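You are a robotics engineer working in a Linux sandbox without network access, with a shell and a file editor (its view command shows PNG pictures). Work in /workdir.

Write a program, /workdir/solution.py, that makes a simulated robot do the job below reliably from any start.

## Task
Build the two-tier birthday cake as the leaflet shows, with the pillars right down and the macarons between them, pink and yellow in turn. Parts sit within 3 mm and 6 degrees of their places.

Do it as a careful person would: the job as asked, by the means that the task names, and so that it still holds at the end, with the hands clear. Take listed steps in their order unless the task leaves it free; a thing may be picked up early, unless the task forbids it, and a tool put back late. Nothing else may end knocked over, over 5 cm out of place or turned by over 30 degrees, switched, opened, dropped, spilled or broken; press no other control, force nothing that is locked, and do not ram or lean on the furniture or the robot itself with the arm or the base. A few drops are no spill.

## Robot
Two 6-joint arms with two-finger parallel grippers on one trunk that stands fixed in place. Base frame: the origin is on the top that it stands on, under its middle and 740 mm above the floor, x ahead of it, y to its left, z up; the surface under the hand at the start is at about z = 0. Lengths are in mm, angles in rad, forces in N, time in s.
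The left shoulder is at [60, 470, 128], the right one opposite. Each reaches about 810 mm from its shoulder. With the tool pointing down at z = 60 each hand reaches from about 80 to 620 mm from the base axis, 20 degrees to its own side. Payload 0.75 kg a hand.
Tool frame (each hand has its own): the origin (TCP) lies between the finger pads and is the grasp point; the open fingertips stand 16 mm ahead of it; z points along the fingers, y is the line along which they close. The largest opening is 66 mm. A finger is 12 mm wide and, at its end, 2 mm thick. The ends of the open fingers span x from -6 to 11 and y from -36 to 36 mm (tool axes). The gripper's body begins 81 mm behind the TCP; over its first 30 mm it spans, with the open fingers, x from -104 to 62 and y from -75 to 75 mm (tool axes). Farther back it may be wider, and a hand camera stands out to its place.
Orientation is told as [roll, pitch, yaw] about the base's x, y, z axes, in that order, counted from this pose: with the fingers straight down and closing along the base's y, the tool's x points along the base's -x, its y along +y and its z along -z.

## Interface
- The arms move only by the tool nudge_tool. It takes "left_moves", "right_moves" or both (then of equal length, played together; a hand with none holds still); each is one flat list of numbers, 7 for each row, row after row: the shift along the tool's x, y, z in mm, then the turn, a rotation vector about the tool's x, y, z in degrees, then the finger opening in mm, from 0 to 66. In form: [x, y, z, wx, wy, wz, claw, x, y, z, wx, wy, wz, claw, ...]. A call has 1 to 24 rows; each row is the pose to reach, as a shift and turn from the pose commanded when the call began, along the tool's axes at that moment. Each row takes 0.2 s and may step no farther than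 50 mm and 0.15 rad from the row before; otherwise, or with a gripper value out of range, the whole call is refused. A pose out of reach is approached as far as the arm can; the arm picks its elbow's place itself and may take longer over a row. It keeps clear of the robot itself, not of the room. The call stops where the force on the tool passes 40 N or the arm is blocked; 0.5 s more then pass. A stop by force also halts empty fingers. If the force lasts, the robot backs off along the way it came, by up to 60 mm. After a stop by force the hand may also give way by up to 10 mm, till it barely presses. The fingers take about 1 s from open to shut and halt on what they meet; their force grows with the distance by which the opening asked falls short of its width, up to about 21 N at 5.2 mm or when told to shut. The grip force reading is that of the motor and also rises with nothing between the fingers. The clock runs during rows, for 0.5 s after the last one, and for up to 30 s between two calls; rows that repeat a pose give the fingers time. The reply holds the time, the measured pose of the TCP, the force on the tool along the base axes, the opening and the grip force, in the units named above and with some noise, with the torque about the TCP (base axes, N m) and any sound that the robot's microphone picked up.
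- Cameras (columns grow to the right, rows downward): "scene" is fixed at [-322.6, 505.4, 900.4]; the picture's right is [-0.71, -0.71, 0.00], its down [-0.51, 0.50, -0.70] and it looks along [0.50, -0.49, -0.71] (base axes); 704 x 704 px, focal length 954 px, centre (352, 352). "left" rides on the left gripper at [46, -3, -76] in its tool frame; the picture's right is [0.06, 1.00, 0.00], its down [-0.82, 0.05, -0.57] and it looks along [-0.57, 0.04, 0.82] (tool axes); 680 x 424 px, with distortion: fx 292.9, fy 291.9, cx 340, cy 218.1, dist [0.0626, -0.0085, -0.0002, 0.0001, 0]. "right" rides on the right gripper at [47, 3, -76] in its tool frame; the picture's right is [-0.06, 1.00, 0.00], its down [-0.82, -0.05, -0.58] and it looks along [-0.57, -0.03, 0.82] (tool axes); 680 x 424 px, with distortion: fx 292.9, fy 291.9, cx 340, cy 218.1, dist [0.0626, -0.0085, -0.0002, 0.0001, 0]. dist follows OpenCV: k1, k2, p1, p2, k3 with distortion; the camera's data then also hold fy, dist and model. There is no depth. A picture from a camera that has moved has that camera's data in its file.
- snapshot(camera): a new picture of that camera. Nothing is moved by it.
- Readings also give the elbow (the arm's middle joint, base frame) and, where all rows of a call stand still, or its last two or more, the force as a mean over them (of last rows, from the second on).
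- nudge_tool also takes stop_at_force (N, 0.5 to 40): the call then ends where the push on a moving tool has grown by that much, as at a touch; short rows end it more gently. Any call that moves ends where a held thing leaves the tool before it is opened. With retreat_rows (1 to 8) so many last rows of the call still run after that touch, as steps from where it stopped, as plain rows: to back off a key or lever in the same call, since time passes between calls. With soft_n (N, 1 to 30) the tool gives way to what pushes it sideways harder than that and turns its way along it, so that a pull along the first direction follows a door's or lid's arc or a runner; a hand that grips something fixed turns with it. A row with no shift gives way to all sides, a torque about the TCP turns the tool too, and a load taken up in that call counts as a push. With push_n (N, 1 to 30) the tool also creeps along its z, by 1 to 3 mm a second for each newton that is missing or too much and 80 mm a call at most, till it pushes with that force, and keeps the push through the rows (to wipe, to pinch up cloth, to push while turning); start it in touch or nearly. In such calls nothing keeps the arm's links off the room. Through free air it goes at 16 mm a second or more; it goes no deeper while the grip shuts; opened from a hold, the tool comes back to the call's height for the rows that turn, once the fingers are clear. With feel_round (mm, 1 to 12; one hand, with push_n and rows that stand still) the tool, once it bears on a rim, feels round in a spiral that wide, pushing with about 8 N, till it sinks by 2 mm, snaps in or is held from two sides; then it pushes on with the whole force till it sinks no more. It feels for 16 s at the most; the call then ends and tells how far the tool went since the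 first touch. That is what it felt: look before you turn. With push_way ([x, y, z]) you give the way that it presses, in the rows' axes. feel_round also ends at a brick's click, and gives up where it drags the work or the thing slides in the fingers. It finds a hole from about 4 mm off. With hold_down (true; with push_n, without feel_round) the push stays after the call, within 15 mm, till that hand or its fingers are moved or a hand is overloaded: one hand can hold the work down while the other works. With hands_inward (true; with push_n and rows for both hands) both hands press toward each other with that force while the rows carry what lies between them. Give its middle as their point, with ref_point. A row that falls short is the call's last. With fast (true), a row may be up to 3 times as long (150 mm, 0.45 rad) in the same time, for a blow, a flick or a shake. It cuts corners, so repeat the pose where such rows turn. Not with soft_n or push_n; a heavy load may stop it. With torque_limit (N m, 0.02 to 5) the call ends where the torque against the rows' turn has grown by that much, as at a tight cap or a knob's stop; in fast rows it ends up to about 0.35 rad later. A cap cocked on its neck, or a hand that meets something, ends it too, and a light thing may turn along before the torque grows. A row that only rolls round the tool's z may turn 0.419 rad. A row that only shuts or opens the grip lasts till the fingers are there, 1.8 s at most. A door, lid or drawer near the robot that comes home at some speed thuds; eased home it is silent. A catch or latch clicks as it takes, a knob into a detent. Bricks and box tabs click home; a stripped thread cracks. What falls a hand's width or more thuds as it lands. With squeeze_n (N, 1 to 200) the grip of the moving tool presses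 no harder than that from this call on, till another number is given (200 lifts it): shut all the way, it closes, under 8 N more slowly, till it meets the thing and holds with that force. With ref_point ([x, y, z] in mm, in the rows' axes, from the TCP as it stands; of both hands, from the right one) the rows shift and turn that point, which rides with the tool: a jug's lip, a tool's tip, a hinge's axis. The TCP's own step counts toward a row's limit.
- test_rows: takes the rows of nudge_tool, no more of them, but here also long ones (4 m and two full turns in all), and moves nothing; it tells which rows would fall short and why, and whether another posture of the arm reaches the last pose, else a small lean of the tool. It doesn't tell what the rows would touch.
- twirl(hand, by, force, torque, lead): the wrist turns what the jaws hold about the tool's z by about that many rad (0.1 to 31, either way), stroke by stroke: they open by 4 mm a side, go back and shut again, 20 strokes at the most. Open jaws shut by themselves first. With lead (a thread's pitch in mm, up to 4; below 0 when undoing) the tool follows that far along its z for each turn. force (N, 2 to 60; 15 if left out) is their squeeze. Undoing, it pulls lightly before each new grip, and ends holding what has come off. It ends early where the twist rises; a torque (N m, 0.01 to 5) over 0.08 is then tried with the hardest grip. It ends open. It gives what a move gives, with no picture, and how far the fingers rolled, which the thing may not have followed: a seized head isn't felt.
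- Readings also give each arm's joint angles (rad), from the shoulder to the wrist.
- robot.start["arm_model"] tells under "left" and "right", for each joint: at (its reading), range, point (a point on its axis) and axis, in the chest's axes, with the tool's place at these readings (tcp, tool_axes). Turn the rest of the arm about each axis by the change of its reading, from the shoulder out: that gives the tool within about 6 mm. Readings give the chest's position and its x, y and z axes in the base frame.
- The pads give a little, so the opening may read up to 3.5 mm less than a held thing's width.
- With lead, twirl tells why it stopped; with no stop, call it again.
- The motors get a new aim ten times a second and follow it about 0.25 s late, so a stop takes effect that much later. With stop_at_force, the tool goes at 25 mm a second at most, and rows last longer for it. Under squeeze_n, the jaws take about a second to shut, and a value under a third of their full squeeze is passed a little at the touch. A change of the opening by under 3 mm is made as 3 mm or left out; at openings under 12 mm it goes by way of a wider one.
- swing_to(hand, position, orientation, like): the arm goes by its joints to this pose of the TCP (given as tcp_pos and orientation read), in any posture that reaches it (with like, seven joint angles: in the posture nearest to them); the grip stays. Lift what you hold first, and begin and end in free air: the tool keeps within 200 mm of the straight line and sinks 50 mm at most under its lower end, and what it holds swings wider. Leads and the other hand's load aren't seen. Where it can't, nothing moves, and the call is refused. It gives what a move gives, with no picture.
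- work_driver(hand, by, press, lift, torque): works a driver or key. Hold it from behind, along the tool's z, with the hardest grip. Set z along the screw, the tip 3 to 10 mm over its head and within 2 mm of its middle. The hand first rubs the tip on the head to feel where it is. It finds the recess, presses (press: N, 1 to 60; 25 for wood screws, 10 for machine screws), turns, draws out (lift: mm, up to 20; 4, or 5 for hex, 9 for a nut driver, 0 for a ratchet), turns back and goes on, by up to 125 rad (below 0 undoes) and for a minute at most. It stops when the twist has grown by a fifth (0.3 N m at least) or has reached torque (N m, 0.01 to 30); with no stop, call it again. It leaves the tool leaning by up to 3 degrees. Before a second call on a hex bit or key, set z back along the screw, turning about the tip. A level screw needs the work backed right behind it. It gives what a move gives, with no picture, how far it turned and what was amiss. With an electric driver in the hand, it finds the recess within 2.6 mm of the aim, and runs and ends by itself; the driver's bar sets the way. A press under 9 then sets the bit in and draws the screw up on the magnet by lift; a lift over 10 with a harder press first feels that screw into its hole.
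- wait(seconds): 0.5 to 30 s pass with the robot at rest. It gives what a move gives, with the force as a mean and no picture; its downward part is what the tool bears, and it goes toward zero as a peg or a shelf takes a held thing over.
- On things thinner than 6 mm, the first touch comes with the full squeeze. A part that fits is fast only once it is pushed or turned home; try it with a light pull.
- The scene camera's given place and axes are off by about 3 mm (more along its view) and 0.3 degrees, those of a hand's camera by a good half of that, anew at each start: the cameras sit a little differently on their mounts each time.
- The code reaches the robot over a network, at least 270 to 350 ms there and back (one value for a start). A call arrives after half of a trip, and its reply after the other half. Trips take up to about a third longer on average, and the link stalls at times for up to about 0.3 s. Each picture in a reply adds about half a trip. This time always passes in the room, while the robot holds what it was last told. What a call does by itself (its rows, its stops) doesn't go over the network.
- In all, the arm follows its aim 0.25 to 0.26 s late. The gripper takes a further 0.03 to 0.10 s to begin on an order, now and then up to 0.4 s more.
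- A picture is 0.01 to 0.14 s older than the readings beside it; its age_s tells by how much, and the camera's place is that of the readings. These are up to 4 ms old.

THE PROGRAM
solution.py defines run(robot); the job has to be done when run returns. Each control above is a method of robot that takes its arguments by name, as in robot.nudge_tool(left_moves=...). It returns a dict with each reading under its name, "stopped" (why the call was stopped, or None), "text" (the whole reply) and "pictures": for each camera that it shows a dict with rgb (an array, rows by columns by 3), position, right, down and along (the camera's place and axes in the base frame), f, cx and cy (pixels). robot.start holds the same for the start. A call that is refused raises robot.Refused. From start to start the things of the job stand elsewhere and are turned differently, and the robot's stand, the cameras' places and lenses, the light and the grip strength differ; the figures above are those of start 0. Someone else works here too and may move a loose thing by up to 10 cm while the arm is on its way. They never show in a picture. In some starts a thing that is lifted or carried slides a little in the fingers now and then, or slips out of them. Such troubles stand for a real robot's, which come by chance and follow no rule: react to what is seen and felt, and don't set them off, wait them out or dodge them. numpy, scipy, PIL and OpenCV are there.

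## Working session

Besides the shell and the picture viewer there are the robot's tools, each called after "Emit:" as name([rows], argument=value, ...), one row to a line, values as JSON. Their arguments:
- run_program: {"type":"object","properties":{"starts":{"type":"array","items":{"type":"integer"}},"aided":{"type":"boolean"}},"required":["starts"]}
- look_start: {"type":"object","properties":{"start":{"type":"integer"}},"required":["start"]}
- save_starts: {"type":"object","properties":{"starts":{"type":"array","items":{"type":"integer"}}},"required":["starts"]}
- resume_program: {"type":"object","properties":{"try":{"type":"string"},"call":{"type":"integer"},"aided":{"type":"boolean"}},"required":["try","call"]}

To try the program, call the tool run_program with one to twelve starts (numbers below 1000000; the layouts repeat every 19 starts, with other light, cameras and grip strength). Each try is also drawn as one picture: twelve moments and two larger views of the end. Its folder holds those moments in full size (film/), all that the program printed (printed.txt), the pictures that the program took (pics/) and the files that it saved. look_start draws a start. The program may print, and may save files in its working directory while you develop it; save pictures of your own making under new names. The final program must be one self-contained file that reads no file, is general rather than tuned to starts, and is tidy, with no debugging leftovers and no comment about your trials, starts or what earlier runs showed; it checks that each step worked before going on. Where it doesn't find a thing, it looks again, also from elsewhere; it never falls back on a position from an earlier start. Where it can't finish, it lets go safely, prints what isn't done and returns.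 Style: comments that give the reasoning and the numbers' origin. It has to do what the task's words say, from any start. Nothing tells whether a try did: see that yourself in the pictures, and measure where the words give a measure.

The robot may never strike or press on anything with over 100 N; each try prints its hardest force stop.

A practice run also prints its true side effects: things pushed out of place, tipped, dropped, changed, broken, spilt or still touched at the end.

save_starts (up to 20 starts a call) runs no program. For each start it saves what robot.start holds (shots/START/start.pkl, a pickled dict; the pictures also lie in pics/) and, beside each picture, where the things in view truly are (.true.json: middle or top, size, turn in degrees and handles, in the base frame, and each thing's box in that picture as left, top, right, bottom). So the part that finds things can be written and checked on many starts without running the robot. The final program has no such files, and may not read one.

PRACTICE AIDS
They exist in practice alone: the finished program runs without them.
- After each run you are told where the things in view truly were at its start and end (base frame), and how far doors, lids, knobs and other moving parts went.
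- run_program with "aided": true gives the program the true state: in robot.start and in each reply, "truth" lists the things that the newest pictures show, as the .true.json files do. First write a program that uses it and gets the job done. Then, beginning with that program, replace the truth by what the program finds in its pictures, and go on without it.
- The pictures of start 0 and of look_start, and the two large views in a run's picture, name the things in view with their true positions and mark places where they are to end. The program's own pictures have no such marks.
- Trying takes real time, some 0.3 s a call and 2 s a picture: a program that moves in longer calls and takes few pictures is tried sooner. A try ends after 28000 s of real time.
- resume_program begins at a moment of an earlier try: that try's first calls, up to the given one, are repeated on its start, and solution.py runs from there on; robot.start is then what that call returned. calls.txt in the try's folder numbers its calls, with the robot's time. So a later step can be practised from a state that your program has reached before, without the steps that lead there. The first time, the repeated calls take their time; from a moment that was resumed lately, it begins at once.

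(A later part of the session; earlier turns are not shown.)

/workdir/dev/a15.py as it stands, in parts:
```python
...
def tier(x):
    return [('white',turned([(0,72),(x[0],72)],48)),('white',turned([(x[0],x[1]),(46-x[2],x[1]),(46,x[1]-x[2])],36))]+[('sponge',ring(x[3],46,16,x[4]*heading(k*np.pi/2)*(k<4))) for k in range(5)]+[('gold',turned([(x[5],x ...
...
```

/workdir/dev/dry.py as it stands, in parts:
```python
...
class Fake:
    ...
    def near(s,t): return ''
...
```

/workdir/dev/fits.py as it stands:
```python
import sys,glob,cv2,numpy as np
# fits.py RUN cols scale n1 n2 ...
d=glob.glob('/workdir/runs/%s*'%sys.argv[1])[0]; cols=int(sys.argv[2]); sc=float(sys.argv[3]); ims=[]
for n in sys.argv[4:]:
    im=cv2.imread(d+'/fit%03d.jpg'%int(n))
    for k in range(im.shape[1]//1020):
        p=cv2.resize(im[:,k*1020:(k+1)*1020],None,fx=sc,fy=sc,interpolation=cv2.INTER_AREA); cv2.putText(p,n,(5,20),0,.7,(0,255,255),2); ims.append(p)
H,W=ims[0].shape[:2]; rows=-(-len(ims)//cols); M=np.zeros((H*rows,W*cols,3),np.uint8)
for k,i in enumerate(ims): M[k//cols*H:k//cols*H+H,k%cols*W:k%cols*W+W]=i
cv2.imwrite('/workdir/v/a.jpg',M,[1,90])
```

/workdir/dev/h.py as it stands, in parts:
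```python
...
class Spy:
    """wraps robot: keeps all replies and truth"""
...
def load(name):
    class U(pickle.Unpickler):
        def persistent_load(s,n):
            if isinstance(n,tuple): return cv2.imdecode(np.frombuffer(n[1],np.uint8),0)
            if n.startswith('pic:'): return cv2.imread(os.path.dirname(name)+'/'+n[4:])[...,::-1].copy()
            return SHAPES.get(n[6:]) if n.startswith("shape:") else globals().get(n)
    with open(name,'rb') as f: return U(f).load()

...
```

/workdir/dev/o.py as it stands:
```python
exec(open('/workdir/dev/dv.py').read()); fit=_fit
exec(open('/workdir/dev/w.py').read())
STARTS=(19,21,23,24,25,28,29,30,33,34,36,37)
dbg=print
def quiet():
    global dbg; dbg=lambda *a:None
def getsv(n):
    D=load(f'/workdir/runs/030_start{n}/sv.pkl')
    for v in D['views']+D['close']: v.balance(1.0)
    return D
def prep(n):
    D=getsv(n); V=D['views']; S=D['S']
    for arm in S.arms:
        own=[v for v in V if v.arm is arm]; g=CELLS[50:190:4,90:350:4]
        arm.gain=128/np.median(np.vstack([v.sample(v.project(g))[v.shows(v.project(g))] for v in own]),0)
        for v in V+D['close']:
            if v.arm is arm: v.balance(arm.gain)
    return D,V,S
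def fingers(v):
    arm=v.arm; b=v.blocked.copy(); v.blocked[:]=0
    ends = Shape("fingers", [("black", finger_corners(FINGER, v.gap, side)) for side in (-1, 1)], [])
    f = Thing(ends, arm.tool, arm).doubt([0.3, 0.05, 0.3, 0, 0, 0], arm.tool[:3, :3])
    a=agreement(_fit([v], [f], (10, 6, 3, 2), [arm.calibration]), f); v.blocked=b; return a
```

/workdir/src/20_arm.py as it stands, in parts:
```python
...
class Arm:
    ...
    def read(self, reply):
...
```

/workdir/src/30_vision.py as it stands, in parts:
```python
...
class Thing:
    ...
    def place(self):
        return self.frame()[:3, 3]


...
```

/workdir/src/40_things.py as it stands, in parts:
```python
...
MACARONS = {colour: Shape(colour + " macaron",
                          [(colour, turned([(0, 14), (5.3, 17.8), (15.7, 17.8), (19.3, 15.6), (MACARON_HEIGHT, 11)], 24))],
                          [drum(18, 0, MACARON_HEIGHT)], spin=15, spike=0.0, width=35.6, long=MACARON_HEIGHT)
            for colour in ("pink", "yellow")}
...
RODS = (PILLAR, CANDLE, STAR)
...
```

Emit:
run_program(starts=[0,3,4,5,2,17], aided=true)

```text
start 0: the program ran to its end; ended at 1374 s after 704 calls; force stops 0; side effects: none; picture: runs/032_start0/film.png
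truly, at the start (base frame, mm): large blue cake middle [265.0, -46.0, 35.0], turned -90.0 degrees; white cake pillar middle [96.0, 230.0, 59.0], turned -125.0 degrees; white cake pillar middle [70.0, 193.0, 59.0], turned -125.0 degrees; white cake pillar middle [44.0, 156.0, 59.0], turned -125.0 degrees; white cake pillar middle [18.0, 119.0, 59.0], turned -125.0 degrees; pink macaron middle [67.0, -107.0, 11.0], turned -16.0 degrees; yellow macaron middle [204.0, -205.0, 11.0], turned -86.0 degrees; pink macaron middle [261.0, -478.0, 11.0], turned -76.0 degrees; yellow macaron middle [214.0, -386.0, 11.0], turned 76.0 degrees; small white cake middle [299.0, -274.0, 69.0], turned -106.0 degrees; red candle middle [327.0, 275.0, 45.0], turned -64.0 degrees; red candle middle [345.0, 239.0, 45.0], turned -64.0 degrees; red candle middle [380.0, 167.0, 45.0], turned -64.0 degrees; red candle middle [398.0, 131.0, 45.0], turned -64.0 degrees; gold star topper middle [211.0, 407.0, 6.0], turned 178.0 degrees; candle block middle [363.0, 203.0, 13.0], turned -64.0 degrees
truly, at the end (base frame, mm): large blue cake middle [265.0, -46.0, 35.0], turned -90.0 degrees; white cake pillar middle [225.0, -6.0, 67.0], turned 59.0 degrees; white cake pillar middle [304.0, -6.0, 67.0], turned 14.0 degrees; white cake pillar middle [225.0, -85.0, 67.0], turned 17.0 degrees; white cake pillar middle [304.0, -85.0, 67.0], turned 43.0 degrees; pink macaron middle [264.0, 24.0, 81.0], turned 73.0 degrees; yellow macaron middle [336.0, -48.0, 81.0], turned 94.0 degrees; pink macaron middle [265.0, -118.0, 81.0], turned -32.0 degrees; yellow macaron middle [192.0, -46.0, 81.0], turned -44.0 degrees; small white cake middle [265.0, -47.0, 141.0], turned -90.0 degrees; red candle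 middle [294.0, -47.0, 186.0], turned -30.0 degrees; red candle middle [264.0, -17.0, 186.0], turned 15.0 degrees; red candle middle [308.0, 574.0, 7.0], turned 87.0 degrees; red candle middle [265.0, -77.0, 186.0], turned -58.0 degrees; gold star topper middle [265.0, -47.0, 204.0], turned 91.0 degrees; steel riser ring middle [297.0, -275.0, 25.0], turned -106.0 degrees
Setback: the top tier hung too far down
Setback: the left arm was held up on its way
Setback: the fingers did not get the candle
Setback: the left arm was held up on its way
Not done: candle

start 3: the program ran to its end; ended at 995 s after 521 calls; force stops 0; side effects: none; picture: runs/032_start3/film.png
truly, at the start (base frame, mm): large blue cake middle [328.0, 19.0, 35.0], turned -87.0 degrees; white cake pillar middle [191.0, 356.0, 59.0], turned -99.0 degrees; white cake pillar middle [184.0, 312.0, 59.0], turned -99.0 degrees; white cake pillar middle [176.0, 267.0, 59.0], turned -99.0 degrees; white cake pillar middle [169.0, 223.0, 59.0], turned -99.0 degrees; pink macaron middle [94.0, -97.0, 11.0], turned -152.0 degrees; yellow macaron middle [136.0, -255.0, 11.0], turned -123.0 degrees; pink macaron middle [268.0, -364.0, 11.0], turned -86.0 degrees; yellow macaron middle [210.0, -200.0, 11.0], turned -115.0 degrees; small white cake middle [315.0, -212.0, 69.0], turned -92.0 degrees; red candle middle [290.0, 344.0, 45.0], turned -90.0 degrees; red candle middle [291.0, 304.0, 45.0], turned -90.0 degrees; red candle middle [291.0, 224.0, 45.0], turned -90.0 degrees; red candle middle [291.0, 184.0, 45.0], turned -90.0 degrees; gold star topper middle [433.0, 282.0, 6.0], turned -87.0 degrees; steel riser ring middle [315.0, -212.0, 25.0], turned -92.0 degrees
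truly, at the end (base frame, mm): large blue cake middle [328.0, 19.0, 35.0], turned -87.0 degrees; white cake pillar middle [286.0, 57.0, 67.0], turned -27.0 degrees; pink macaron middle [325.0, 89.0, 81.0], turned -148.0 degrees; yellow macaron middle [258.0, 16.0, 81.0], turned 123.0 degrees; yellow macaron middle [399.0, 21.0, 81.0], turned -7.0 degrees; small white cake middle [328.0, 18.0, 141.0], turned -87.0 degrees; red candle middle [358.0, 20.0, 186.0], turned -17.0 degrees; red candle middle [327.0, 48.0, 186.0], turned 6.0 degrees; red candle middle [298.0, 17.0, 186.0], turned 157.0 degrees; red candle middle [330.0, -12.0, 186.0], turned -28.0 degrees; gold star topper middle [328.0, 18.0, 204.0], turned 95.0 degrees; pillar block middle [179.0, 289.0, 18.0], turned -100.0 degrees; candle block middle [291.0, 264.0, 13.0], turned -90.0 degrees; steel riser ring middle [314.0, -211.0, 25.0], turned -92.0 degrees
The cake is built.

start 4: the program ran to its end; ended at 991 s after 534 calls; force stops 0; side effects: none; picture: runs/032_start4/film.png
truly, at the start (base frame, mm): large blue cake middle [368.0, 6.0, 35.0], turned -96.0 degrees; white cake pillar middle [318.0, 321.0, 59.0], turned -85.0 degrees; white cake pillar middle [322.0, 276.0, 59.0], turned -85.0 degrees; white cake pillar middle [325.0, 232.0, 59.0], turned -85.0 degrees; white cake pillar middle [329.0, 187.0, 59.0], turned -85.0 degrees; pink macaron middle [137.0, -96.0, 11.0], turned -107.0 degrees; yellow macaron middle [203.0, -185.0, 11.0], turned -84.0 degrees; pink macaron middle [381.0, -388.0, 11.0], turned 115.0 degrees; yellow macaron middle [270.0, -257.0, 11.0], turned -82.0 degrees; small white cake middle [370.0, -272.0, 69.0], turned -71.0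 degrees; red candle middle [422.0, 332.0, 45.0], turned -82.0 degrees; red candle middle [428.0, 293.0, 45.0], turned -82.0 degrees; red candle middle [439.0, 213.0, 45.0], turned -82.0 degrees; red candle middle [445.0, 174.0, 45.0], turned -82.0 degrees; gold star topper middle [304.0, 435.0, 6.0], turned -116.0 degrees; pillar block middle [324.0, 254.0, 18.0], turned -85.0 degrees
truly, at the end (base frame, mm): large blue cake middle [368.0, 6.0, 35.0], turned -96.0 degrees; white cake pillar middle [324.0, -30.0, 67.0], turned -37.0 degrees; white cake pillar middle [332.0, 50.0, 67.0], turned 24.0 degrees; white cake pillar middle [403.0, -37.0, 67.0], turned -96.0 degrees; pink macaron middle [360.0, -66.0, 81.0], turned -55.0 degrees; pink macaron middle [373.0, 76.0, 81.0], turned -11.0 degrees; yellow macaron middle [296.0, 13.0, 81.0], turned -72.0 degrees; small white cake middle [369.0, 7.0, 141.0], turned -95.0 degrees; red candle middle [398.0, 4.0, 186.0], turned 84.0 degrees; red candle middle [365.0, -24.0, 186.0], turned 40.0 degrees; red candle middle [372.0, 37.0, 186.0], turned -153.0 degrees; red candle middle [339.0, 10.0, 186.0], turned -110.0 degrees; gold star topper middle [369.0, 6.0, 204.0], turned 87.0 degrees; steel riser ring middle [370.0, -272.0, 25.0], turned -71.0 degrees; pillar block middle [321.0, 254.0, 18.0], turned -85.0 degrees; candle block middle [433.0, 253.0, 13.0], turned -82.0 degrees
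The cake is built.

start 5: the program ran to its end; ended at 1147 s after 581 calls; force stops 0; side effects: none; picture: runs/032_start5/film.png
truly, at the start (base frame, mm): large blue cake middle [223.0, 12.0, 35.0], turned -90.0 degrees; white cake pillar middle [133.0, 321.0, 59.0], turned -60.0 degrees; white cake pillar middle [156.0, 282.0, 59.0], turned -60.0 degrees; white cake pillar middle [179.0, 243.0, 59.0], turned -60.0 degrees; white cake pillar middle [202.0, 204.0, 59.0], turned -60.0 degrees; pink macaron middle [119.0, -168.0, 11.0], turned -81.0 degrees; yellow macaron middle [236.0, -153.0, 11.0], turned 92.0 degrees; pink macaron middle [61.0, -297.0, 11.0], turned -10.0 degrees; yellow macaron middle [289.0, -360.0, 11.0], turned -66.0 degrees; small white cake middle [277.0, -246.0, 69.0], turned -93.0 degrees; red candle middle [283.0, 365.0, 45.0], turned -85.0 degrees; red candle middle [286.0, 326.0, 45.0], turned -85.0 degrees; red candle middle [293.0, 246.0, 45.0], turned -85.0 degrees; red candle middle [297.0, 206.0, 45.0], turned -85.0 degrees; gold star topper middle [393.0, 118.0, 6.0], turned -39.0 degrees; cake leaflet middle [544.0, -50.0, 133.0], turned -89.0 degrees
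truly, at the end (base frame, mm): large blue cake middle [223.0, 12.0, 35.0], turned -90.0 degrees; white cake pillar middle [183.0, -28.0, 67.0], turned 105.0 degrees; white cake pillar middle [263.0, -28.0, 67.0], turned 168.0 degrees; yellow macaron middle [151.0, 12.0, 81.0], turned 150.0 degrees; pink macaron middle [224.0, -60.0, 81.0], turned -101.0 degrees; yellow macaron middle [295.0, 10.0, 81.0], turned -82.0 degrees; small white cake middle [223.0, 11.0, 141.0], turned -89.0 degrees; red candle middle [223.0, 41.0, 186.0], turned -15.0 degrees; red candle middle [193.0, 11.0, 186.0], turned 120.0 degrees; red candle middle [224.0, -19.0, 186.0], turned 167.0 degrees; red candle middle [254.0, 12.0, 186.0], turned 17.0 degrees; gold star topper middle [224.0, 11.0, 203.0], turned 91.0 degrees; candle block middle [288.0, 285.0, 13.0], turned -85.0 degrees; steel riser ring middle [277.0, -247.0, 25.0], turned -93.0 degrees; pillar block middle [167.0, 263.0, 18.0], turned -60.0 degrees; lid middle [590.0, -550.0, 93.0], turned -102.0 degrees
The cake is built.

start 2: the program ran to its end; ended at 925 s after 498 calls; force stops 0; side effects: none; picture: runs/032_start2/film.png
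truly, at the start (base frame, mm): large blue cake middle [292.0, -92.0, 35.0], turned 86.0 degrees; white cake pillar middle [302.0, 218.0, 59.0], turned -84.0 degrees; white cake pillar middle [307.0, 174.0, 59.0], turned -84.0 degrees; white cake pillar middle [312.0, 129.0, 59.0], turned -84.0 degrees; white cake pillar middle [317.0, 84.0, 59.0], turned -84.0 degrees; pink macaron middle [260.0, -258.0, 11.0], turned -117.0 degrees; yellow macaron middle [357.0, -297.0, 11.0], turned -61.0 degrees; pink macaron middle [197.0, -382.0, 11.0], turned -125.0 degrees; yellow macaron middle [281.0, -448.0, 11.0], turned -112.0 degrees; small white cake middle [380.0, -386.0, 69.0], turned -110.0 degrees; red candle middle [398.0, 249.0, 45.0], turned -86.0 degrees; red candle middle [401.0, 209.0, 45.0], turned -86.0 degrees; red candle middle [406.0, 129.0, 45.0], turned -86.0 degrees; red candle middle [409.0, 89.0, 45.0], turned -86.0 degrees; gold star topper middle [491.0, -70.0, 6.0], turned 39.0 degrees; pillar block middle [309.0, 151.0, 18.0], turned -84.0 degrees
truly, at the end (base frame, mm): large blue cake middle [292.0, -92.0, 35.0], turned 86.0 degrees; white cake pillar middle [250.0, -128.0, 67.0], turned -169.0 degrees; white cake pillar middle [255.0, -50.0, 67.0], turned -155.0 degrees; pink macaron middle [286.0, -165.0, 81.0], turned 13.0 degrees; yellow macaron middle [220.0, -85.0, 81.0], turned 10.0 degrees; pink macaron middle [297.0, -21.0, 81.0], turned 21.0 degrees; small white cake middle [292.0, -92.0, 141.0], turned -94.0 degrees; red candle middle [323.0, -94.0, 186.0], turned -78.0 degrees; red candle middle [295.0, -62.0, 186.0], turned -49.0 degrees; red candle middle [262.0, -90.0, 186.0], turned -35.0 degrees; red candle middle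 [290.0, -122.0, 186.0], turned -64.0 degrees; gold star topper middle [292.0, -91.0, 204.0], turned 85.0 degrees; steel riser ring middle [379.0, -387.0, 25.0], turned -110.0 degrees; pillar block middle [309.0, 152.0, 18.0], turned -84.0 degrees; candle block middle [404.0, 169.0, 13.0], turned -86.0 degrees
The cake is built.

start 17: the program ran to its end; ended at 1463 s after 753 calls; force stops 0; side effects: none; picture: runs/032_start17/film.png
truly, at the start (base frame, mm): large blue cake middle [311.0, 50.0, 35.0], turned -105.0 degrees; white cake pillar middle [239.0, 370.0, 59.0], turned -64.0 degrees; white cake pillar middle [259.0, 329.0, 59.0], turned -64.0 degrees; white cake pillar middle [278.0, 289.0, 59.0], turned -64.0 degrees; white cake pillar middle [298.0, 249.0, 59.0], turned -64.0 degrees; pink macaron middle [314.0, -134.0, 11.0], turned -107.0 degrees; yellow macaron middle [186.0, -135.0, 11.0], turned -93.0 degrees; pink macaron middle [199.0, -305.0, 11.0], turned -104.0 degrees; yellow macaron middle [367.0, -302.0, 11.0], turned -73.0 degrees; small white cake middle [437.0, -202.0, 69.0], turned -103.0 degrees; red candle middle [400.0, 390.0, 45.0], turned -90.0 degrees; red candle middle [400.0, 350.0, 45.0], turned -90.0 degrees; red candle middle [400.0, 270.0, 45.0], turned -90.0 degrees; red candle middle [400.0, 230.0, 45.0], turned -90.0 degrees; gold star topper middle [315.0, 476.0, 6.0], turned 84.0 degrees; candle block middle [400.0, 310.0, 13.0], turned -90.0 degrees
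truly, at the end (base frame, mm): large blue cake middle [307.0, 58.0, 35.0], turned -104.0 degrees; white cake pillar middle [336.0, 9.0, 67.0], turned -71.0 degrees; white cake pillar middle [259.0, 29.0, 67.0], turned -15.0 degrees; yellow macaron middle [376.0, 40.0, 81.0], turned -62.0 degrees; pink macaron middle [291.0, -12.0, 81.0], turned 18.0 degrees; yellow macaron middle [239.0, 76.0, 81.0], turned -131.0 degrees; small white cake middle [307.0, 56.0, 141.0], turned -104.0 degrees; red candle middle [278.0, 64.0, 186.0], turned 45.0 degrees; red candle middle [315.0, 86.0, 186.0], turned 61.0 degrees; red candle middle [336.0, 49.0, 186.0], turned -74.0 degrees; red candle middle [300.0, 27.0, 186.0], turned 76.0 degrees; gold star topper middle [307.0, 56.0, 204.0], turned 77.0 degrees; pillar block middle [268.0, 309.0, 18.0], turned -64.0 degrees; candle block middle [400.0, 310.0, 13.0], turned -90.0 degrees; steel riser ring middle [433.0, -202.0, 25.0], turned -101.0 degrees
Setback: the pillar could not be aimed at its place
Setback: the pillar could not be aimed at its place
Setback: the pillar could not be aimed at its place
The cake is built.
```

View /workdir/runs/032_start3/film.png

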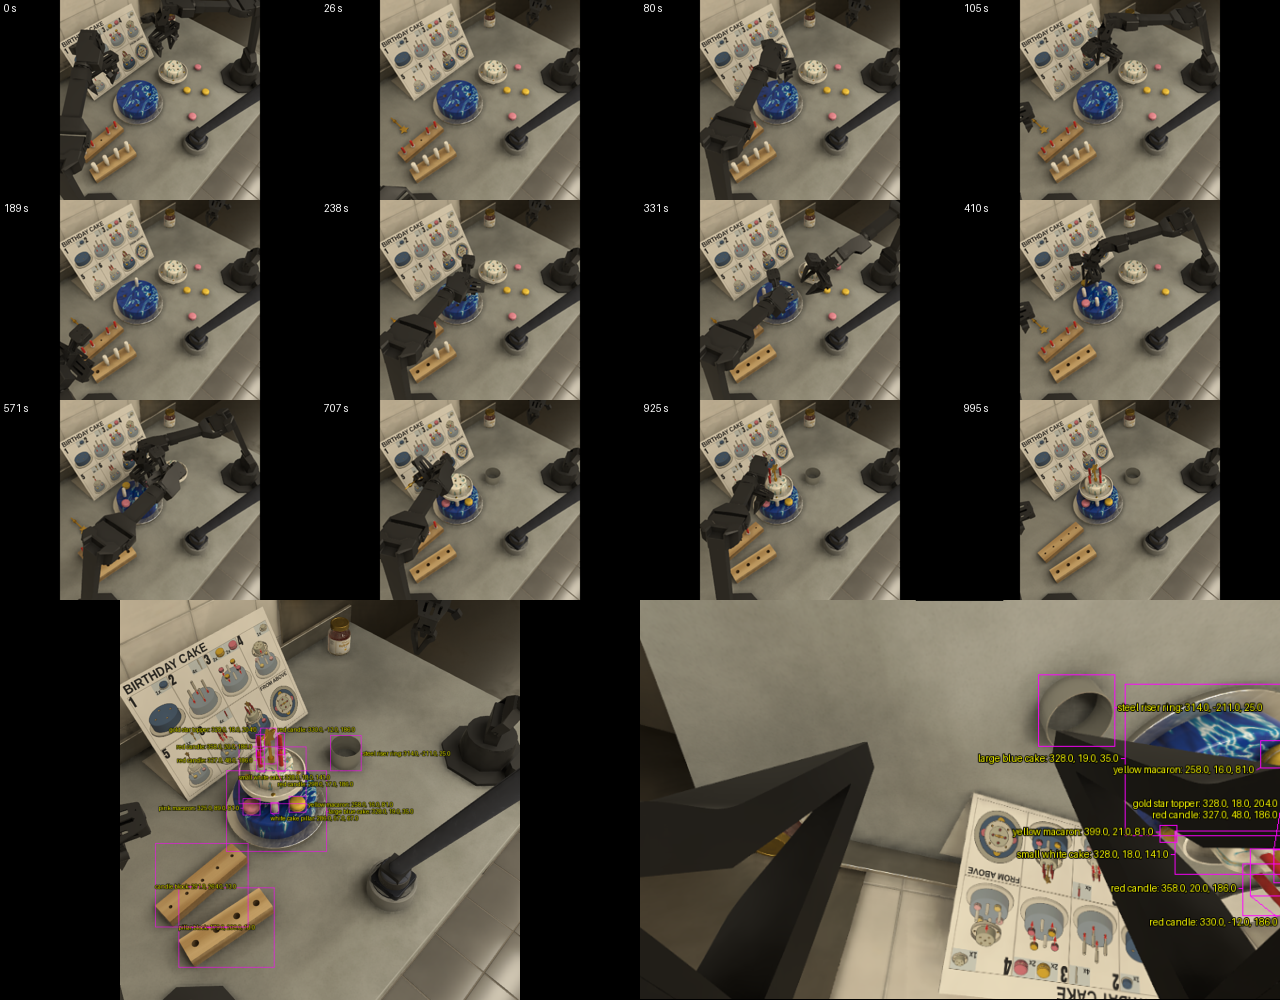

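```bash
cd /workdir; cp -r src dev/src_032; for n in 0 17; do echo "=== $n"; grep -E "STEP|SETBACK|PICK|STOPPED|droop|HELPER|LOST|shut at|END" runs/032_start$n/dbg.txt | cut -c1-170; done
```

```text
=== 0
=== STEP 0 call 51 t 114.6 real 185 cpu 44
PICK pillar left h78/30s call 51 114.6
=== STEP 1 call 81 t 193.4 real 253 cpu 48
PICK pillar left h78/30 call 81 193.4
=== STEP 2 call 111 t 253.7 real 313 cpu 51
PICK pillar left h78/30 call 111 253.7
=== STEP 3 call 140 t 309.5 real 373 cpu 55
PICK pillar left h78/30 call 140 309.5
=== STEP 4 call 171 t 372.1 real 431 cpu 59
PICK pink macaron right h13/-0s call 171 372.1
=== STEP 5 call 201 t 419.8 real 478 cpu 63
PICK yellow macaron right h14/15 call 201 419.8
=== STEP 6 call 243 t 486.8 real 551 cpu 68
PICK yellow macaron right h14/15 call 243 486.8
=== STEP 7 call 272 t 533.8 real 605 cpu 72
PICK pink macaron right h14/15 call 272 533.8
=== STEP 8 call 296 t 576.3 real 652 cpu 76
=== STEP 6 call 306 t 600.1 real 676 cpu 79
PICK yellow macaron right h13/-0s call 306 600.1
=== STEP 8 call 333 t 637.7 real 728 cpu 83
=== STEP 8 call 343 t 663.2 real 753 cpu 86
PICK tier right 8.696879531895844 73.4861546914203 0.9999999999999998 call 343 663.2
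   held droop 11.2 squash 0.170 TRUE [299.0, -276.0, 99.0] tilt 10 yaw -106.0 est-true [-1.2 -0.7  5.7]
!!! SETBACK the top tier hung too far down call 367 t 718.6
=== STEP 8 call 392 t 776.5 real 881 cpu 94
=== STEP 8 call 402 t 805.0 real 908 cpu 97
PICK tier right 7.3984047052080175 73.37582465180736 0.9999999999999997 call 402 805.0
   held droop 6.6 squash 0.167 TRUE [299.0, -274.0, 101.0] tilt 7 yaw -108.0 est-true [-0.   0.4  6. ]
=== STEP 9 call 441 t 880.8 real 1026 cpu 103
PICK star left h64/82s call 441 880.8
=== STEP 10 call 483 t 948.4 real 1102 cpu 109
PICK candle left h43/58s call 483 948.4
!!! SETBACK the left arm was held up on its way call 489 t 972.1
=== STEP 10 call 514 t 1026.3 real 1166 cpu 118
PICK candle left h43/58s call 514 1026.3
=== STEP 11 call 569 t 1111.5 real 1295 cpu 125
PICK candle right h43/45 call 569 1111.5
   shut at 13.3
!!! SETBACK the fingers did not get the candle call 585 t 1143.6
=== STEP 11 call 609 t 1196.8 real 1378 cpu 138
PICK candle right h43/45 call 609 1196.8
=== STEP 12 call 637 t 1252.5 real 1441 cpu 143
PICK candle left h43/45s call 637 1252.5
=== STEP 13 call 684 t 1330.9 real 1532 cpu 154
PICK candle left h43/30 call 684 1330.9
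!!! SETBACK the left arm was held up on its way call 699 t 1357.5
END call 704 t 1373.7 real 1567 cpu 156
=== 17
=== STEP 0 call 51 t 111.7 real 172 cpu 44
PICK pillar left h78/30 call 51 111.7
!!! SETBACK the pillar could not be aimed at its place call 125 t 259.2
=== STEP 0 call 150 t 316.0 real 383 cpu 61
!!! SETBACK the pillar could not be aimed at its place call 192 t 388.7
=== STEP 0 call 216 t 444.0 real 519 cpu 74
!!! SETBACK the pillar could not be aimed at its place call 276 t 534.2
=== STEP 0 call 307 t 615.6 real 707 cpu 90
PICK pillar left h78/30 call 307 615.6
=== STEP 1 call 335 t 665.0 real 766 cpu 93
PICK pillar left h78/30 call 335 665.0
=== STEP 2 call 363 t 714.5 real 825 cpu 96
PICK pillar left h78/30 call 363 714.5
=== STEP 3 call 390 t 763.5 real 882 cpu 100
PICK pillar left h92/82 call 390 763.5
=== STEP 4 call 419 t 816.0 real 947 cpu 104
PICK pink macaron right h14/42 call 419 816.0
=== STEP 5 call 455 t 876.3 real 1021 cpu 109
PICK yellow macaron right h14/15 call 455 876.3
=== STEP 6 call 480 t 919.5 real 1068 cpu 112
PICK yellow macaron right h14/15s call 480 919.5
=== STEP 7 call 506 t 965.9 real 1113 cpu 116
PICK pink macaron right h13/-0 call 506 965.9
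=== STEP 8 call 536 t 1018.0 real 1169 cpu 120
=== STEP 8 call 546 t 1045.2 real 1193 cpu 123
PICK tier left 1.8823285325785237 -27.38185568771668 1.0 call 546 1045.2
   held droop 1.6 squash 0.175 TRUE [430.0, -204.0, 100.0] tilt 2 yaw -108.0 est-true [10.5  0.9  4.8]
=== STEP 9 call 594 t 1130.4 real 1309 cpu 130
PICK star left h64/90s call 594 1130.4
=== STEP 10 call 625 t 1188.2 real 1371 cpu 134
PICK candle left h43/45 call 625 1188.2
=== STEP 11 call 654 t 1249.7 real 1430 cpu 138
PICK candle left h43/75 call 654 1249.7
=== STEP 12 call 684 t 1316.5 real 1500 cpu 145
PICK candle left h43/58 call 684 1316.5
=== STEP 13 call 713 t 1379.5 real 1557 cpu 150
PICK candle left h43/30s call 713 1379.5
=== STEP None call 742 t 1432.4 real 1608 cpu 154
=== STEP None call 752 t 1457.3 real 1624 cpu 156
END call 753 t 1462.6 real 1626 cpu 156
```

```bash
cd /workdir; awk '/STEP 0 call 51/,/call 125/' runs/032_start17/dbg.txt | grep -v "gauge rec\|close rec" | cut -c1-210 | head -90
```

```text
=== STEP 0 call 51 t 111.7 real 172 cpu 44
   choice 9.2 
PICK pillar left h78/30 call 51 111.7
      fit001 pillar 0.98
      fit002 pillar 1.00
      fit003 pillar 0.90
   around [ 0.82 -0.51  1.08] TRUE [239.0, 370.0, 59.0] tilt 0 yaw -64.0 est-true [ 8.1 -1.5 -0. ]
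      hyp 10 0.77
      fit004 pillar 0.75
      slip [0.44 0.21 0.53] [-0.27  1.01  0.2 ] gap 14.5
      hyp 10 0.64
      fit005 pillar 0.66 large cake 0.97
      slip [ 2.34  1.85 -0.64] [-1.76  1.45  0.24] gap 14.5
   miss [ 2.31 73.34  1.98] agree 0.66 0.97 TRUE [337.0, 2.0, 139.0] tilt 2 yaw -91.0 est-true [ 9.8 -2.4  1.3]
      hyp 10 0.68
      fit006 pillar 0.62 large cake 0.96
      slip [ 1.71  0.44 -0.23] [-0.31  1.25 -0.01] gap 14.5
   miss [ 0.69 61.96  1.19] agree 0.62 0.96 TRUE [338.0, 5.0, 128.0] tilt 3 yaw -91.0 est-true [ 9.6 -3.9  1. ]
   lowered 53.0 [ 0.2  -0.24 -0.8 ] [ 2.  -2.3  0. ] TRUE [338.0, 6.0, 119.0] tilt 4 yaw -91.0 est-true [ 9.8 -4.2  0.1]
   lowered 35.7 [ 0.63 -0.06 -0.5 ] [ 0.6 -1.5  2.1] TRUE [337.0, 5.0, 102.0] tilt 5 yaw -91.0 est-true [11.4 -3.4  0.2]
   lowered 18.3 [ 1.04 -1.38  7.43] [0.8 0.1 5.6] TRUE [338.0, 4.0, 92.0] tilt 4 yaw -91.0 est-true [11.  -4.   0.9]
      hyp 10 0.62
      fit007 pillar 0.58 large cake 0.94
      slip [0.94 0.63 0.1 ] [-1.45  2.06  0.14] gap 14.5
   miss [ 0.82 60.79  2.65] agree 0.58 0.94 TRUE [337.0, 6.0, 128.0] tilt 3 yaw -91.0 est-true [11.1 -4.  -0.2]
      hyp 24 0.62
      fit008 pillar 0.56 large cake 0.94
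      slip [3.48 0.39 0.39] [-0.21  2.8  -0.38] gap 14.5
   miss [ 1.79 61.48  2.65] agree 0.56 0.94 TRUE [337.0, 7.0, 128.0] tilt 5 yaw -91.0 est-true [10.5 -6.6  0.5]
      hyp 10 0.60
      fit009 pillar 0.60 large cake 0.96
      slip [2.4  0.74 0.09] [-0.53  1.75 -0.  ] gap 14.5
   miss [ 1.21 62.41  1.87] agree 0.60 0.96 TRUE [337.0, 9.0, 128.0] tilt 8 yaw -90.0 est-true [11.4 -8.   1.4]
   lowered 53.0 [-0.05  0.25 -0.69] [ 1.5 -2.1 -0.3] TRUE [336.0, 10.0, 118.0] tilt 9 yaw -91.0 est-true [11.5 -7.7  1.2]
   lowered 35.7 [ 0.49 -0.42  5.76] [-1.7  0.7  7.5] TRUE [336.0, 9.0, 107.0] tilt 10 yaw -91.0 est-true [12.2 -7.9  1.6]
      hyp 10 0.58
      fit010 pillar 0.56 large cake 0.96
      slip [0.83 0.25 0.33] [-0.28  1.13 -0.  ] gap 14.5
   miss [ 1.91 59.55  1.48] agree 0.56 0.96 TRUE [336.0, 10.0, 125.0] tilt 9 yaw -91.0 est-true [11.6 -9.   1.5]
   lowered 53.0 [-0.62  0.5  -1.44] [ 2.5 -3.3  0. ] TRUE [335.0, 12.0, 117.0] tilt 10 yaw -91.0 est-true [11.5 -8.5  1.5]
   lowered 35.7 [ 1.38 -0.77  5.65] [-2.   2.7  8.5] TRUE [336.0, 11.0, 107.0] tilt 10 yaw -90.0 est-true [12.8 -9.3  1.5]
      hyp 10 0.57
      fit011 pillar 0.56 large cake 0.97
      slip [1.48 0.42 0.31] [-0.67  1.6   0.06] gap 14.5
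   miss [ 2.59 61.16  1.91] agree 0.56 0.97 TRUE [335.0, 11.0, 128.0] tilt 10 yaw -91.0 est-true [12.1 -9.4  0.2]
   lowered 53.0 [0.32 0.03 0.75] [ 0.7 -2.  -0.8] TRUE [335.0, 14.0, 119.0] tilt 11 yaw -91.0 est-true [12.1 -9.7  1.7]
   lowered 35.7 [ 1.17 -1.22  6.78] [-3.   2.7  8.8] TRUE [335.0, 13.0, 107.0] tilt 11 yaw -90.0 est-true [ 13.2 -10.5   2.7]
      hyp 24 0.55
      fit012 pillar 0.52 large cake 0.97
      slip [2.86 0.58 0.87] [-0.53  2.83 -0.07] gap 14.5
   miss [ 4.05 61.83  2.79] agree 0.52 0.97 TRUE [334.0, 14.0, 128.0] tilt 11 yaw -91.0 est-true [ 12.6 -12.1   0.8]
   lowered 53.0 [-0.41 -0.27 -0.09] [ 1.7 -3.4  0.2] TRUE [333.0, 19.0, 118.0] tilt 13 yaw -90.0 est-true [ 12.6 -13.3   1.9]
   lowered 35.7 [ 1.15 -0.76  7.79] [-2.1  3.1 10.4] TRUE [334.0, 17.0, 108.0] tilt 15 yaw -90.0 est-true [ 13.5 -12.2   2.8]
      hyp 10 0.49
      fit013 pillar 0.49 large cake 0.95
      slip [3.33 0.63 0.98] [-0.36  2.29 -0.16] gap 14.5
   miss [ 1.65 58.66  2.64] agree 0.49 0.95 TRUE [333.0, 21.0, 124.0] tilt 14 yaw -90.0 est-true [ 13.5 -15.3   1.7]
   lowered 53.0 [ 0.49 -0.33  2.33] [ 0.7 -1.9 -0.4] TRUE [333.0, 22.0, 119.0] tilt 17 yaw -90.0 est-true [ 13.3 -15.3   3.5]
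   lowered 35.7 [ 0.99 -2.13  9.25] [-2.4  4.3 10.6] TRUE [333.0, 20.0, 109.0] tilt 16 yaw -90.0 est-true [ 14.  -15.5   3.5]
!!! SETBACK the pillar could not be aimed at its place call 125 t 259.2
```

```bash
cd /workdir; sed -n '483,492p;696,704p' runs/032_start0/calls.txt | cut -c1-260; awk '/STEP 11 call 569/,/call 585/' runs/032_start0/dbg.txt | cut -c1-210;  awk '/STEP 13 call 684/,/END/' runs/032_start0/dbg.txt | cut -c1-210
```

```text
483 949.3 s snapshot
484 953.5 s nudge_tool
485 957.4 s nudge_tool
486 962.1 s nudge_tool
487 966.5 s nudge_tool
488 971.0 s nudge_tool
489 972.1 s swing_to
490 973.4 s wait
491 977.2 s nudge_tool
492 981.0 s nudge_tool
696 1351.1 s snapshot
697 1355.2 s nudge_tool
698 1356.5 s nudge_tool
699 1357.5 s swing_to
700 1362.6 s nudge_tool
701 1366.1 s nudge_tool
702 1367.3 s nudge_tool
703 1369.3 s nudge_tool
704 1373.7 s nudge_tool
=== STEP 11 call 569 t 1111.5 real 1295 cpu 125
   choice 6.6 
PICK candle right h43/45 call 569 1111.5
      close rec103.pkl
      fit103 candle 0.85
      close rec104.pkl
      fit104 candle 0.87
      close rec105.pkl
      fit105 candle 0.86
   around [2.95 1.5  4.91] TRUE [398.0, 131.0, 45.0] tilt 0 yaw -64.0 est-true [ 1.2 -1.6 -0.5]
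   shut at 13.3
!!! SETBACK the fingers did not get the candle call 585 t 1143.6
=== STEP 13 call 684 t 1330.9 real 1532 cpu 154
   choice 8.9 
PICK candle left h43/30 call 684 1330.9
      close rec124.pkl
      fit124 candle 0.83
      close rec125.pkl
      fit125 candle 0.82
      close rec126.pkl
      fit126 candle 0.84
   around [ 0.33 -0.63 -0.52] TRUE [377.0, 166.0, 45.0] tilt 0 yaw -65.0 est-true [-0.  -3.2 -0.5]
      gauge rec127.pkl
      hyp 10 0.75
      fit127 candle 0.73
      slip [-0.9   0.    0.53] [-0.35 -0.81 -0.23] gap 8.6
!!! SETBACK the left arm was held up on its way call 699 t 1357.5
END call 704 t 1373.7 real 1567 cpu 156
```

```bash
cd /workdir; head -90 runs/032_start17/dbg.txt | grep -v cand | cut -c1-260 | grep -B60 -A3 bearings | tail -32; python3 dev/fits.py 032_start17 1 0.9 5 9 13; for n in 0 2 3 4 5; do grep bearings runs/032_start$n/dbg.txt; done
```

```text
bearings [('large cak', '0.88'), ('top tier', '0.84'), ('candle bl', '0.90'), ('candle', '0.78'), ('candle', '0.73'), ('candle', '0.72'), ('candle', '0.77'), ('pillar bl', '0.78'), ('pillar', '0.85'), ('pillar', '0.84'), ('pillar', '0.77'), ('pillar', '0.76'), ('star', '0.78'), ('pink maca', '0.83'), ('yellow ma', '0.79'), ('pink maca', '0.88'), ('yellow ma', '0.84')]
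bearings [('large cak', '0.90'), ('top tier', '0.75'), ('candle bl', '0.80'), ('candle', '0.77'), ('candle', '0.77'), ('candle', '0.73'), ('candle', '0.75'), ('pillar bl', '0.79'), ('pillar', '0.85'), ('pillar', '0.80'), ('pillar', '0.83'), ('pillar', '0.87'), ('star', '0.80'), ('pink maca', '0.83'), ('yellow ma', '0.85'), ('pink maca', '0.89'), ('yellow ma', '0.92')]
bearings [('large cak', '0.92'), ('top tier', '0.87'), ('candle bl', '0.94'), ('candle', '0.61'), ('candle', '0.69'), ('candle', '0.67'), ('candle', '0.75'), ('pillar bl', '0.85'), ('pillar', '0.77'), ('pillar', '0.92'), ('pillar', '0.86'), ('pillar', '0.85'), ('star', '0.88'), ('pink maca', '0.80'), ('yellow ma', '0.92'), ('pink maca', '0.87'), ('yellow ma', '0.81')]
bearings [('large cak', '0.90'), ('top tier', '0.84'), ('candle bl', '0.87'), ('candle', '0.75'), ('candle', '0.74'), ('candle', '0.77'), ('candle', '0.76'), ('pillar bl', '0.81'), ('pillar', '0.78'), ('pillar', '0.75'), ('pillar', '0.79'), ('pillar', '0.81'), ('star', '0.70'), ('pink maca', '0.81'), ('yellow ma', '0.87'), ('pink maca', '0.75'), ('yellow ma', '0.87')]
bearings [('large cak', '0.93'), ('top tier', '0.88'), ('candle bl', '0.90'), ('candle', '0.74'), ('candle', '0.70'), ('candle', '0.72'), ('candle', '0.76'), ('pillar bl', '0.88'), ('pillar', '0.90'), ('pillar', '0.86'), ('pillar', '0.87'), ('pillar', '0.88'), ('star', '0.85'), ('pink maca', '0.93'), ('yellow ma', '0.89'), ('pink maca', '0.82'), ('yellow ma', '0.86')]
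```

View /workdir/v/a.jpg

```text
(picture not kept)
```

```bash
cd /workdir; cat > /tmp/c.py <<'E'
exec(open('/workdir/dev/o.py').read())
R=sys.argv[1]
for d in sorted(glob.glob(f'runs/{R}_start*')):
    F=sorted(glob.glob(d+'/st*.pkl')); S=load(F[0]); print(d)
    for a in S.arms:
        v=a.calibration.value; s=a.calibration.spread
        print('  ',a.side[0],'deg',np.degrees(v[:6]),'give',v[6:9]*1e3,'cam',v[9:12],np.degrees(v[12:]),'| sd',np.degrees(s[:6]))
    S2,views,things,T=load(d+'/rec001.pkl')
    class Q: truth=T
    print('   cake',S.cake.place[:2]-T['large blue cake'][0]['centre'][:2],'tier',S.tier.place[:2]-T['small white cake'][0]['centre'][:2],[ (t.shape.name[:2],Spy.near(Q,t).split('est-true')[-1]) for t in S.things if t.shape in RODS or t.shape in MACARONS.values()][::2])
E
python3 /tmp/c.py 032
```

```text
runs/032_start0
   l deg [ 0.2   0.37 -0.43  0.41  0.14 -4.1 ] give [ 0.17 -1.13  7.59] cam [ 0.66 -0.65 -0.83] [0.18 0.16 0.02] | sd [0.09 0.2  0.38 0.07 0.13 0.16]
   r deg [-0.1  -0.15 -0.27 -0.99  1.42  2.98] give [ 0.04 -1.47  8.96] cam [-1.21  0.2   2.1 ] [-0.17  0.31  0.07] | sd [0.11 0.2  0.37 0.07 0.12 0.2 ]
   cake [-0.42 -2.45] tier [-3.16 -2.86] [('ca', ' [ 3.  -2.4 -0.5]'), ('ca', ' [ 2.  -2.8 -0.5]'), ('pi', ' [ 0.5  0.2 -0. ]'), ('pi', ' [ 1.1 -0.4  0. ]'), ('st', ' [ 2.4 -1.4 -0.1]'), ('ye', ' [-3.8 -2.7 -0.5]'), ('ye', ' [-2.4 -2.4 -0.5]')]
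runs/032_start17
   l deg [-0.34 -0.36  0.    0.21 -1.31  4.27] give [-0.33 -1.24  7.63] cam [ 1.19 -0.55 -2.16] [-0.04 -0.16  0.08] | sd [0.1  0.22 0.38 0.07 0.12 0.18]
   r deg [ 0.32  0.26 -0.44 -0.5  -1.77 -0.8 ] give [ 0.06 -1.24  5.31] cam [-2.15 -1.11 -2.81] [ 0.05  0.05 -0.02] | sd [0.09 0.22 0.38 0.07 0.13 0.17]
   cake [7.31 0.32] tier [ 9.56 -0.06] [('ca', ' [ 5.   1.1 -0.5]'), ('ca', ' [ 6.   0.8 -0.5]'), ('pi', ' [ 4.3 -0.3 -0. ]'), ('pi', ' [5.5 0.1 0. ]'), ('st', ' [ 4.2  0.8 -0.1]'), ('ye', ' [ 8.3 -1.  -0.5]'), ('ye', ' [ 9.4 -1.  -0.5]')]
runs/032_start2
   l deg [-0.26 -0.26  0.42  1.34 -0.64  0.54] give [-0.1  -0.38  3.27] cam [ 0.98 -1.69  1.75] [0.07 0.06 0.02] | sd [0.09 0.22 0.39 0.07 0.13 0.16]
   r deg [-1.8  -0.44  0.11  4.11  1.04  0.5 ] give [ 0.1  -1.71  2.7 ] cam [-0.67  0.02  4.82] [-0.27  0.1   0.02] | sd [0.12 0.21 0.38 0.07 0.12 0.22]
   cake [ 0.22 -1.24] tier [-2.24 -1.76] [('ca', ' [ 1.2 -2.  -0.5]'), ('ca', ' [ 1.3 -1.8 -0.5]'), ('pi', ' [ 0.7 -0.7 -0. ]'), ('pi', ' [-0.1 -1.3  0. ]'), ('st', ' [ 0.7 -2.2 -0.1]'), ('ye', ' [-1.8 -2.4 -0.5]'), ('ye', ' [-2.5 -1.1 -0.5]')]
runs/032_start3
   l deg [-0.16 -0.24  0.02 -0.38  0.82  2.52] give [-0.39 -1.55  6.03] cam [-0.25 -0.32 -1.22] [ 0.12 -0.41 -0.11] | sd [0.1  0.23 0.39 0.08 0.13 0.17]
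   r deg [ 0.19  0.06 -0.19 -0.03  0.1  -2.08] give [-0.23 -1.77  4.73] cam [-0.42  1.2  -0.12] [-0.25  0.04 -0.07] | sd [0.09 0.21 0.38 0.07 0.13 0.18]
   cake [1.41 1.  ] tier [1.93 0.07] [('ca', ' [-0.4  0.6 -0.5]'), ('ca', ' [-0.4  0.5 -0.5]'), ('pi', ' [-1.1 -0.2 -0. ]'), ('pi', ' [-1.3 -0.6 -0. ]'), ('st', ' [ 0.9  2.2 -0.1]'), ('ye', ' [ 1.3 -0.4 -0.5]'), ('ye', ' [ 2.1 -0.5 -0.5]')]
runs/032_start4
   l deg [ 1.79  0.52 -0.31 -3.63 -0.46 -2.92] give [-0.04 -1.48  4.81] cam [-0.85  0.33  0.71] [-0.01  0.06  0.14] | sd [0.09 0.22 0.38 0.07 0.13 0.15]
   r deg [ 0.12  0.44 -0.55 -1.69  2.47 -2.32] give [-0.18 -1.42  4.06] cam [-0.12  0.77  0.43] [ 0.04 -0.08  0.01] | sd [0.09 0.22 0.38 0.07 0.12 0.15]
   cake [-1.6 -1.9] tier [-4.84 -2.61] [('ca', ' [ 2.2 -0.9 -0.5]'), ('ca', ' [ 1.6 -0.9 -0.5]'), ('pi', ' [ 0.8 -0.  -0. ]'), ('pi', ' [ 0.8 -0.8 -0. ]'), ('st', ' [ 3.   0.9 -0.1]'), ('ye', ' [-4.1 -0.2 -0.5]'), ('ye', ' [-4.4 -1.7 -0.5]')]
runs/032_start5
   l deg [ 0.34 -0.11  0.05 -0.43  0.11  0.09] give [-0.29 -1.3   6.64] cam [2.81 0.02 1.78] [ 0.1  -0.02  0.07] | sd [0.1  0.2  0.37 0.07 0.12 0.17]
   r deg [ 0.55  0.13 -0.37 -2.08  2.05  0.5 ] give [ 0.49 -0.47  9.01] cam [ 0.44  0.38 -0.4 ] [-0.07 -0.03 -0.05] | sd [0.1  0.2  0.38 0.07 0.12 0.16]
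   cake [-2.63 -2.01] tier [-4.15 -2.75] [('ca', ' [-1.9 -0.6 -0.5]'), ('ca', ' [-1.6 -1.4 -0.5]'), ('pi', ' [-2.1 -0.8 -0. ]'), ('pi', ' [-2.9 -0.3  0. ]'), ('st', ' [-1.4 -1.7 -0.1]'), ('ye', ' [-5.6 -3.9 -0.5]'), ('ye', ' [-3.7 -2.7 -0.5]')]
```

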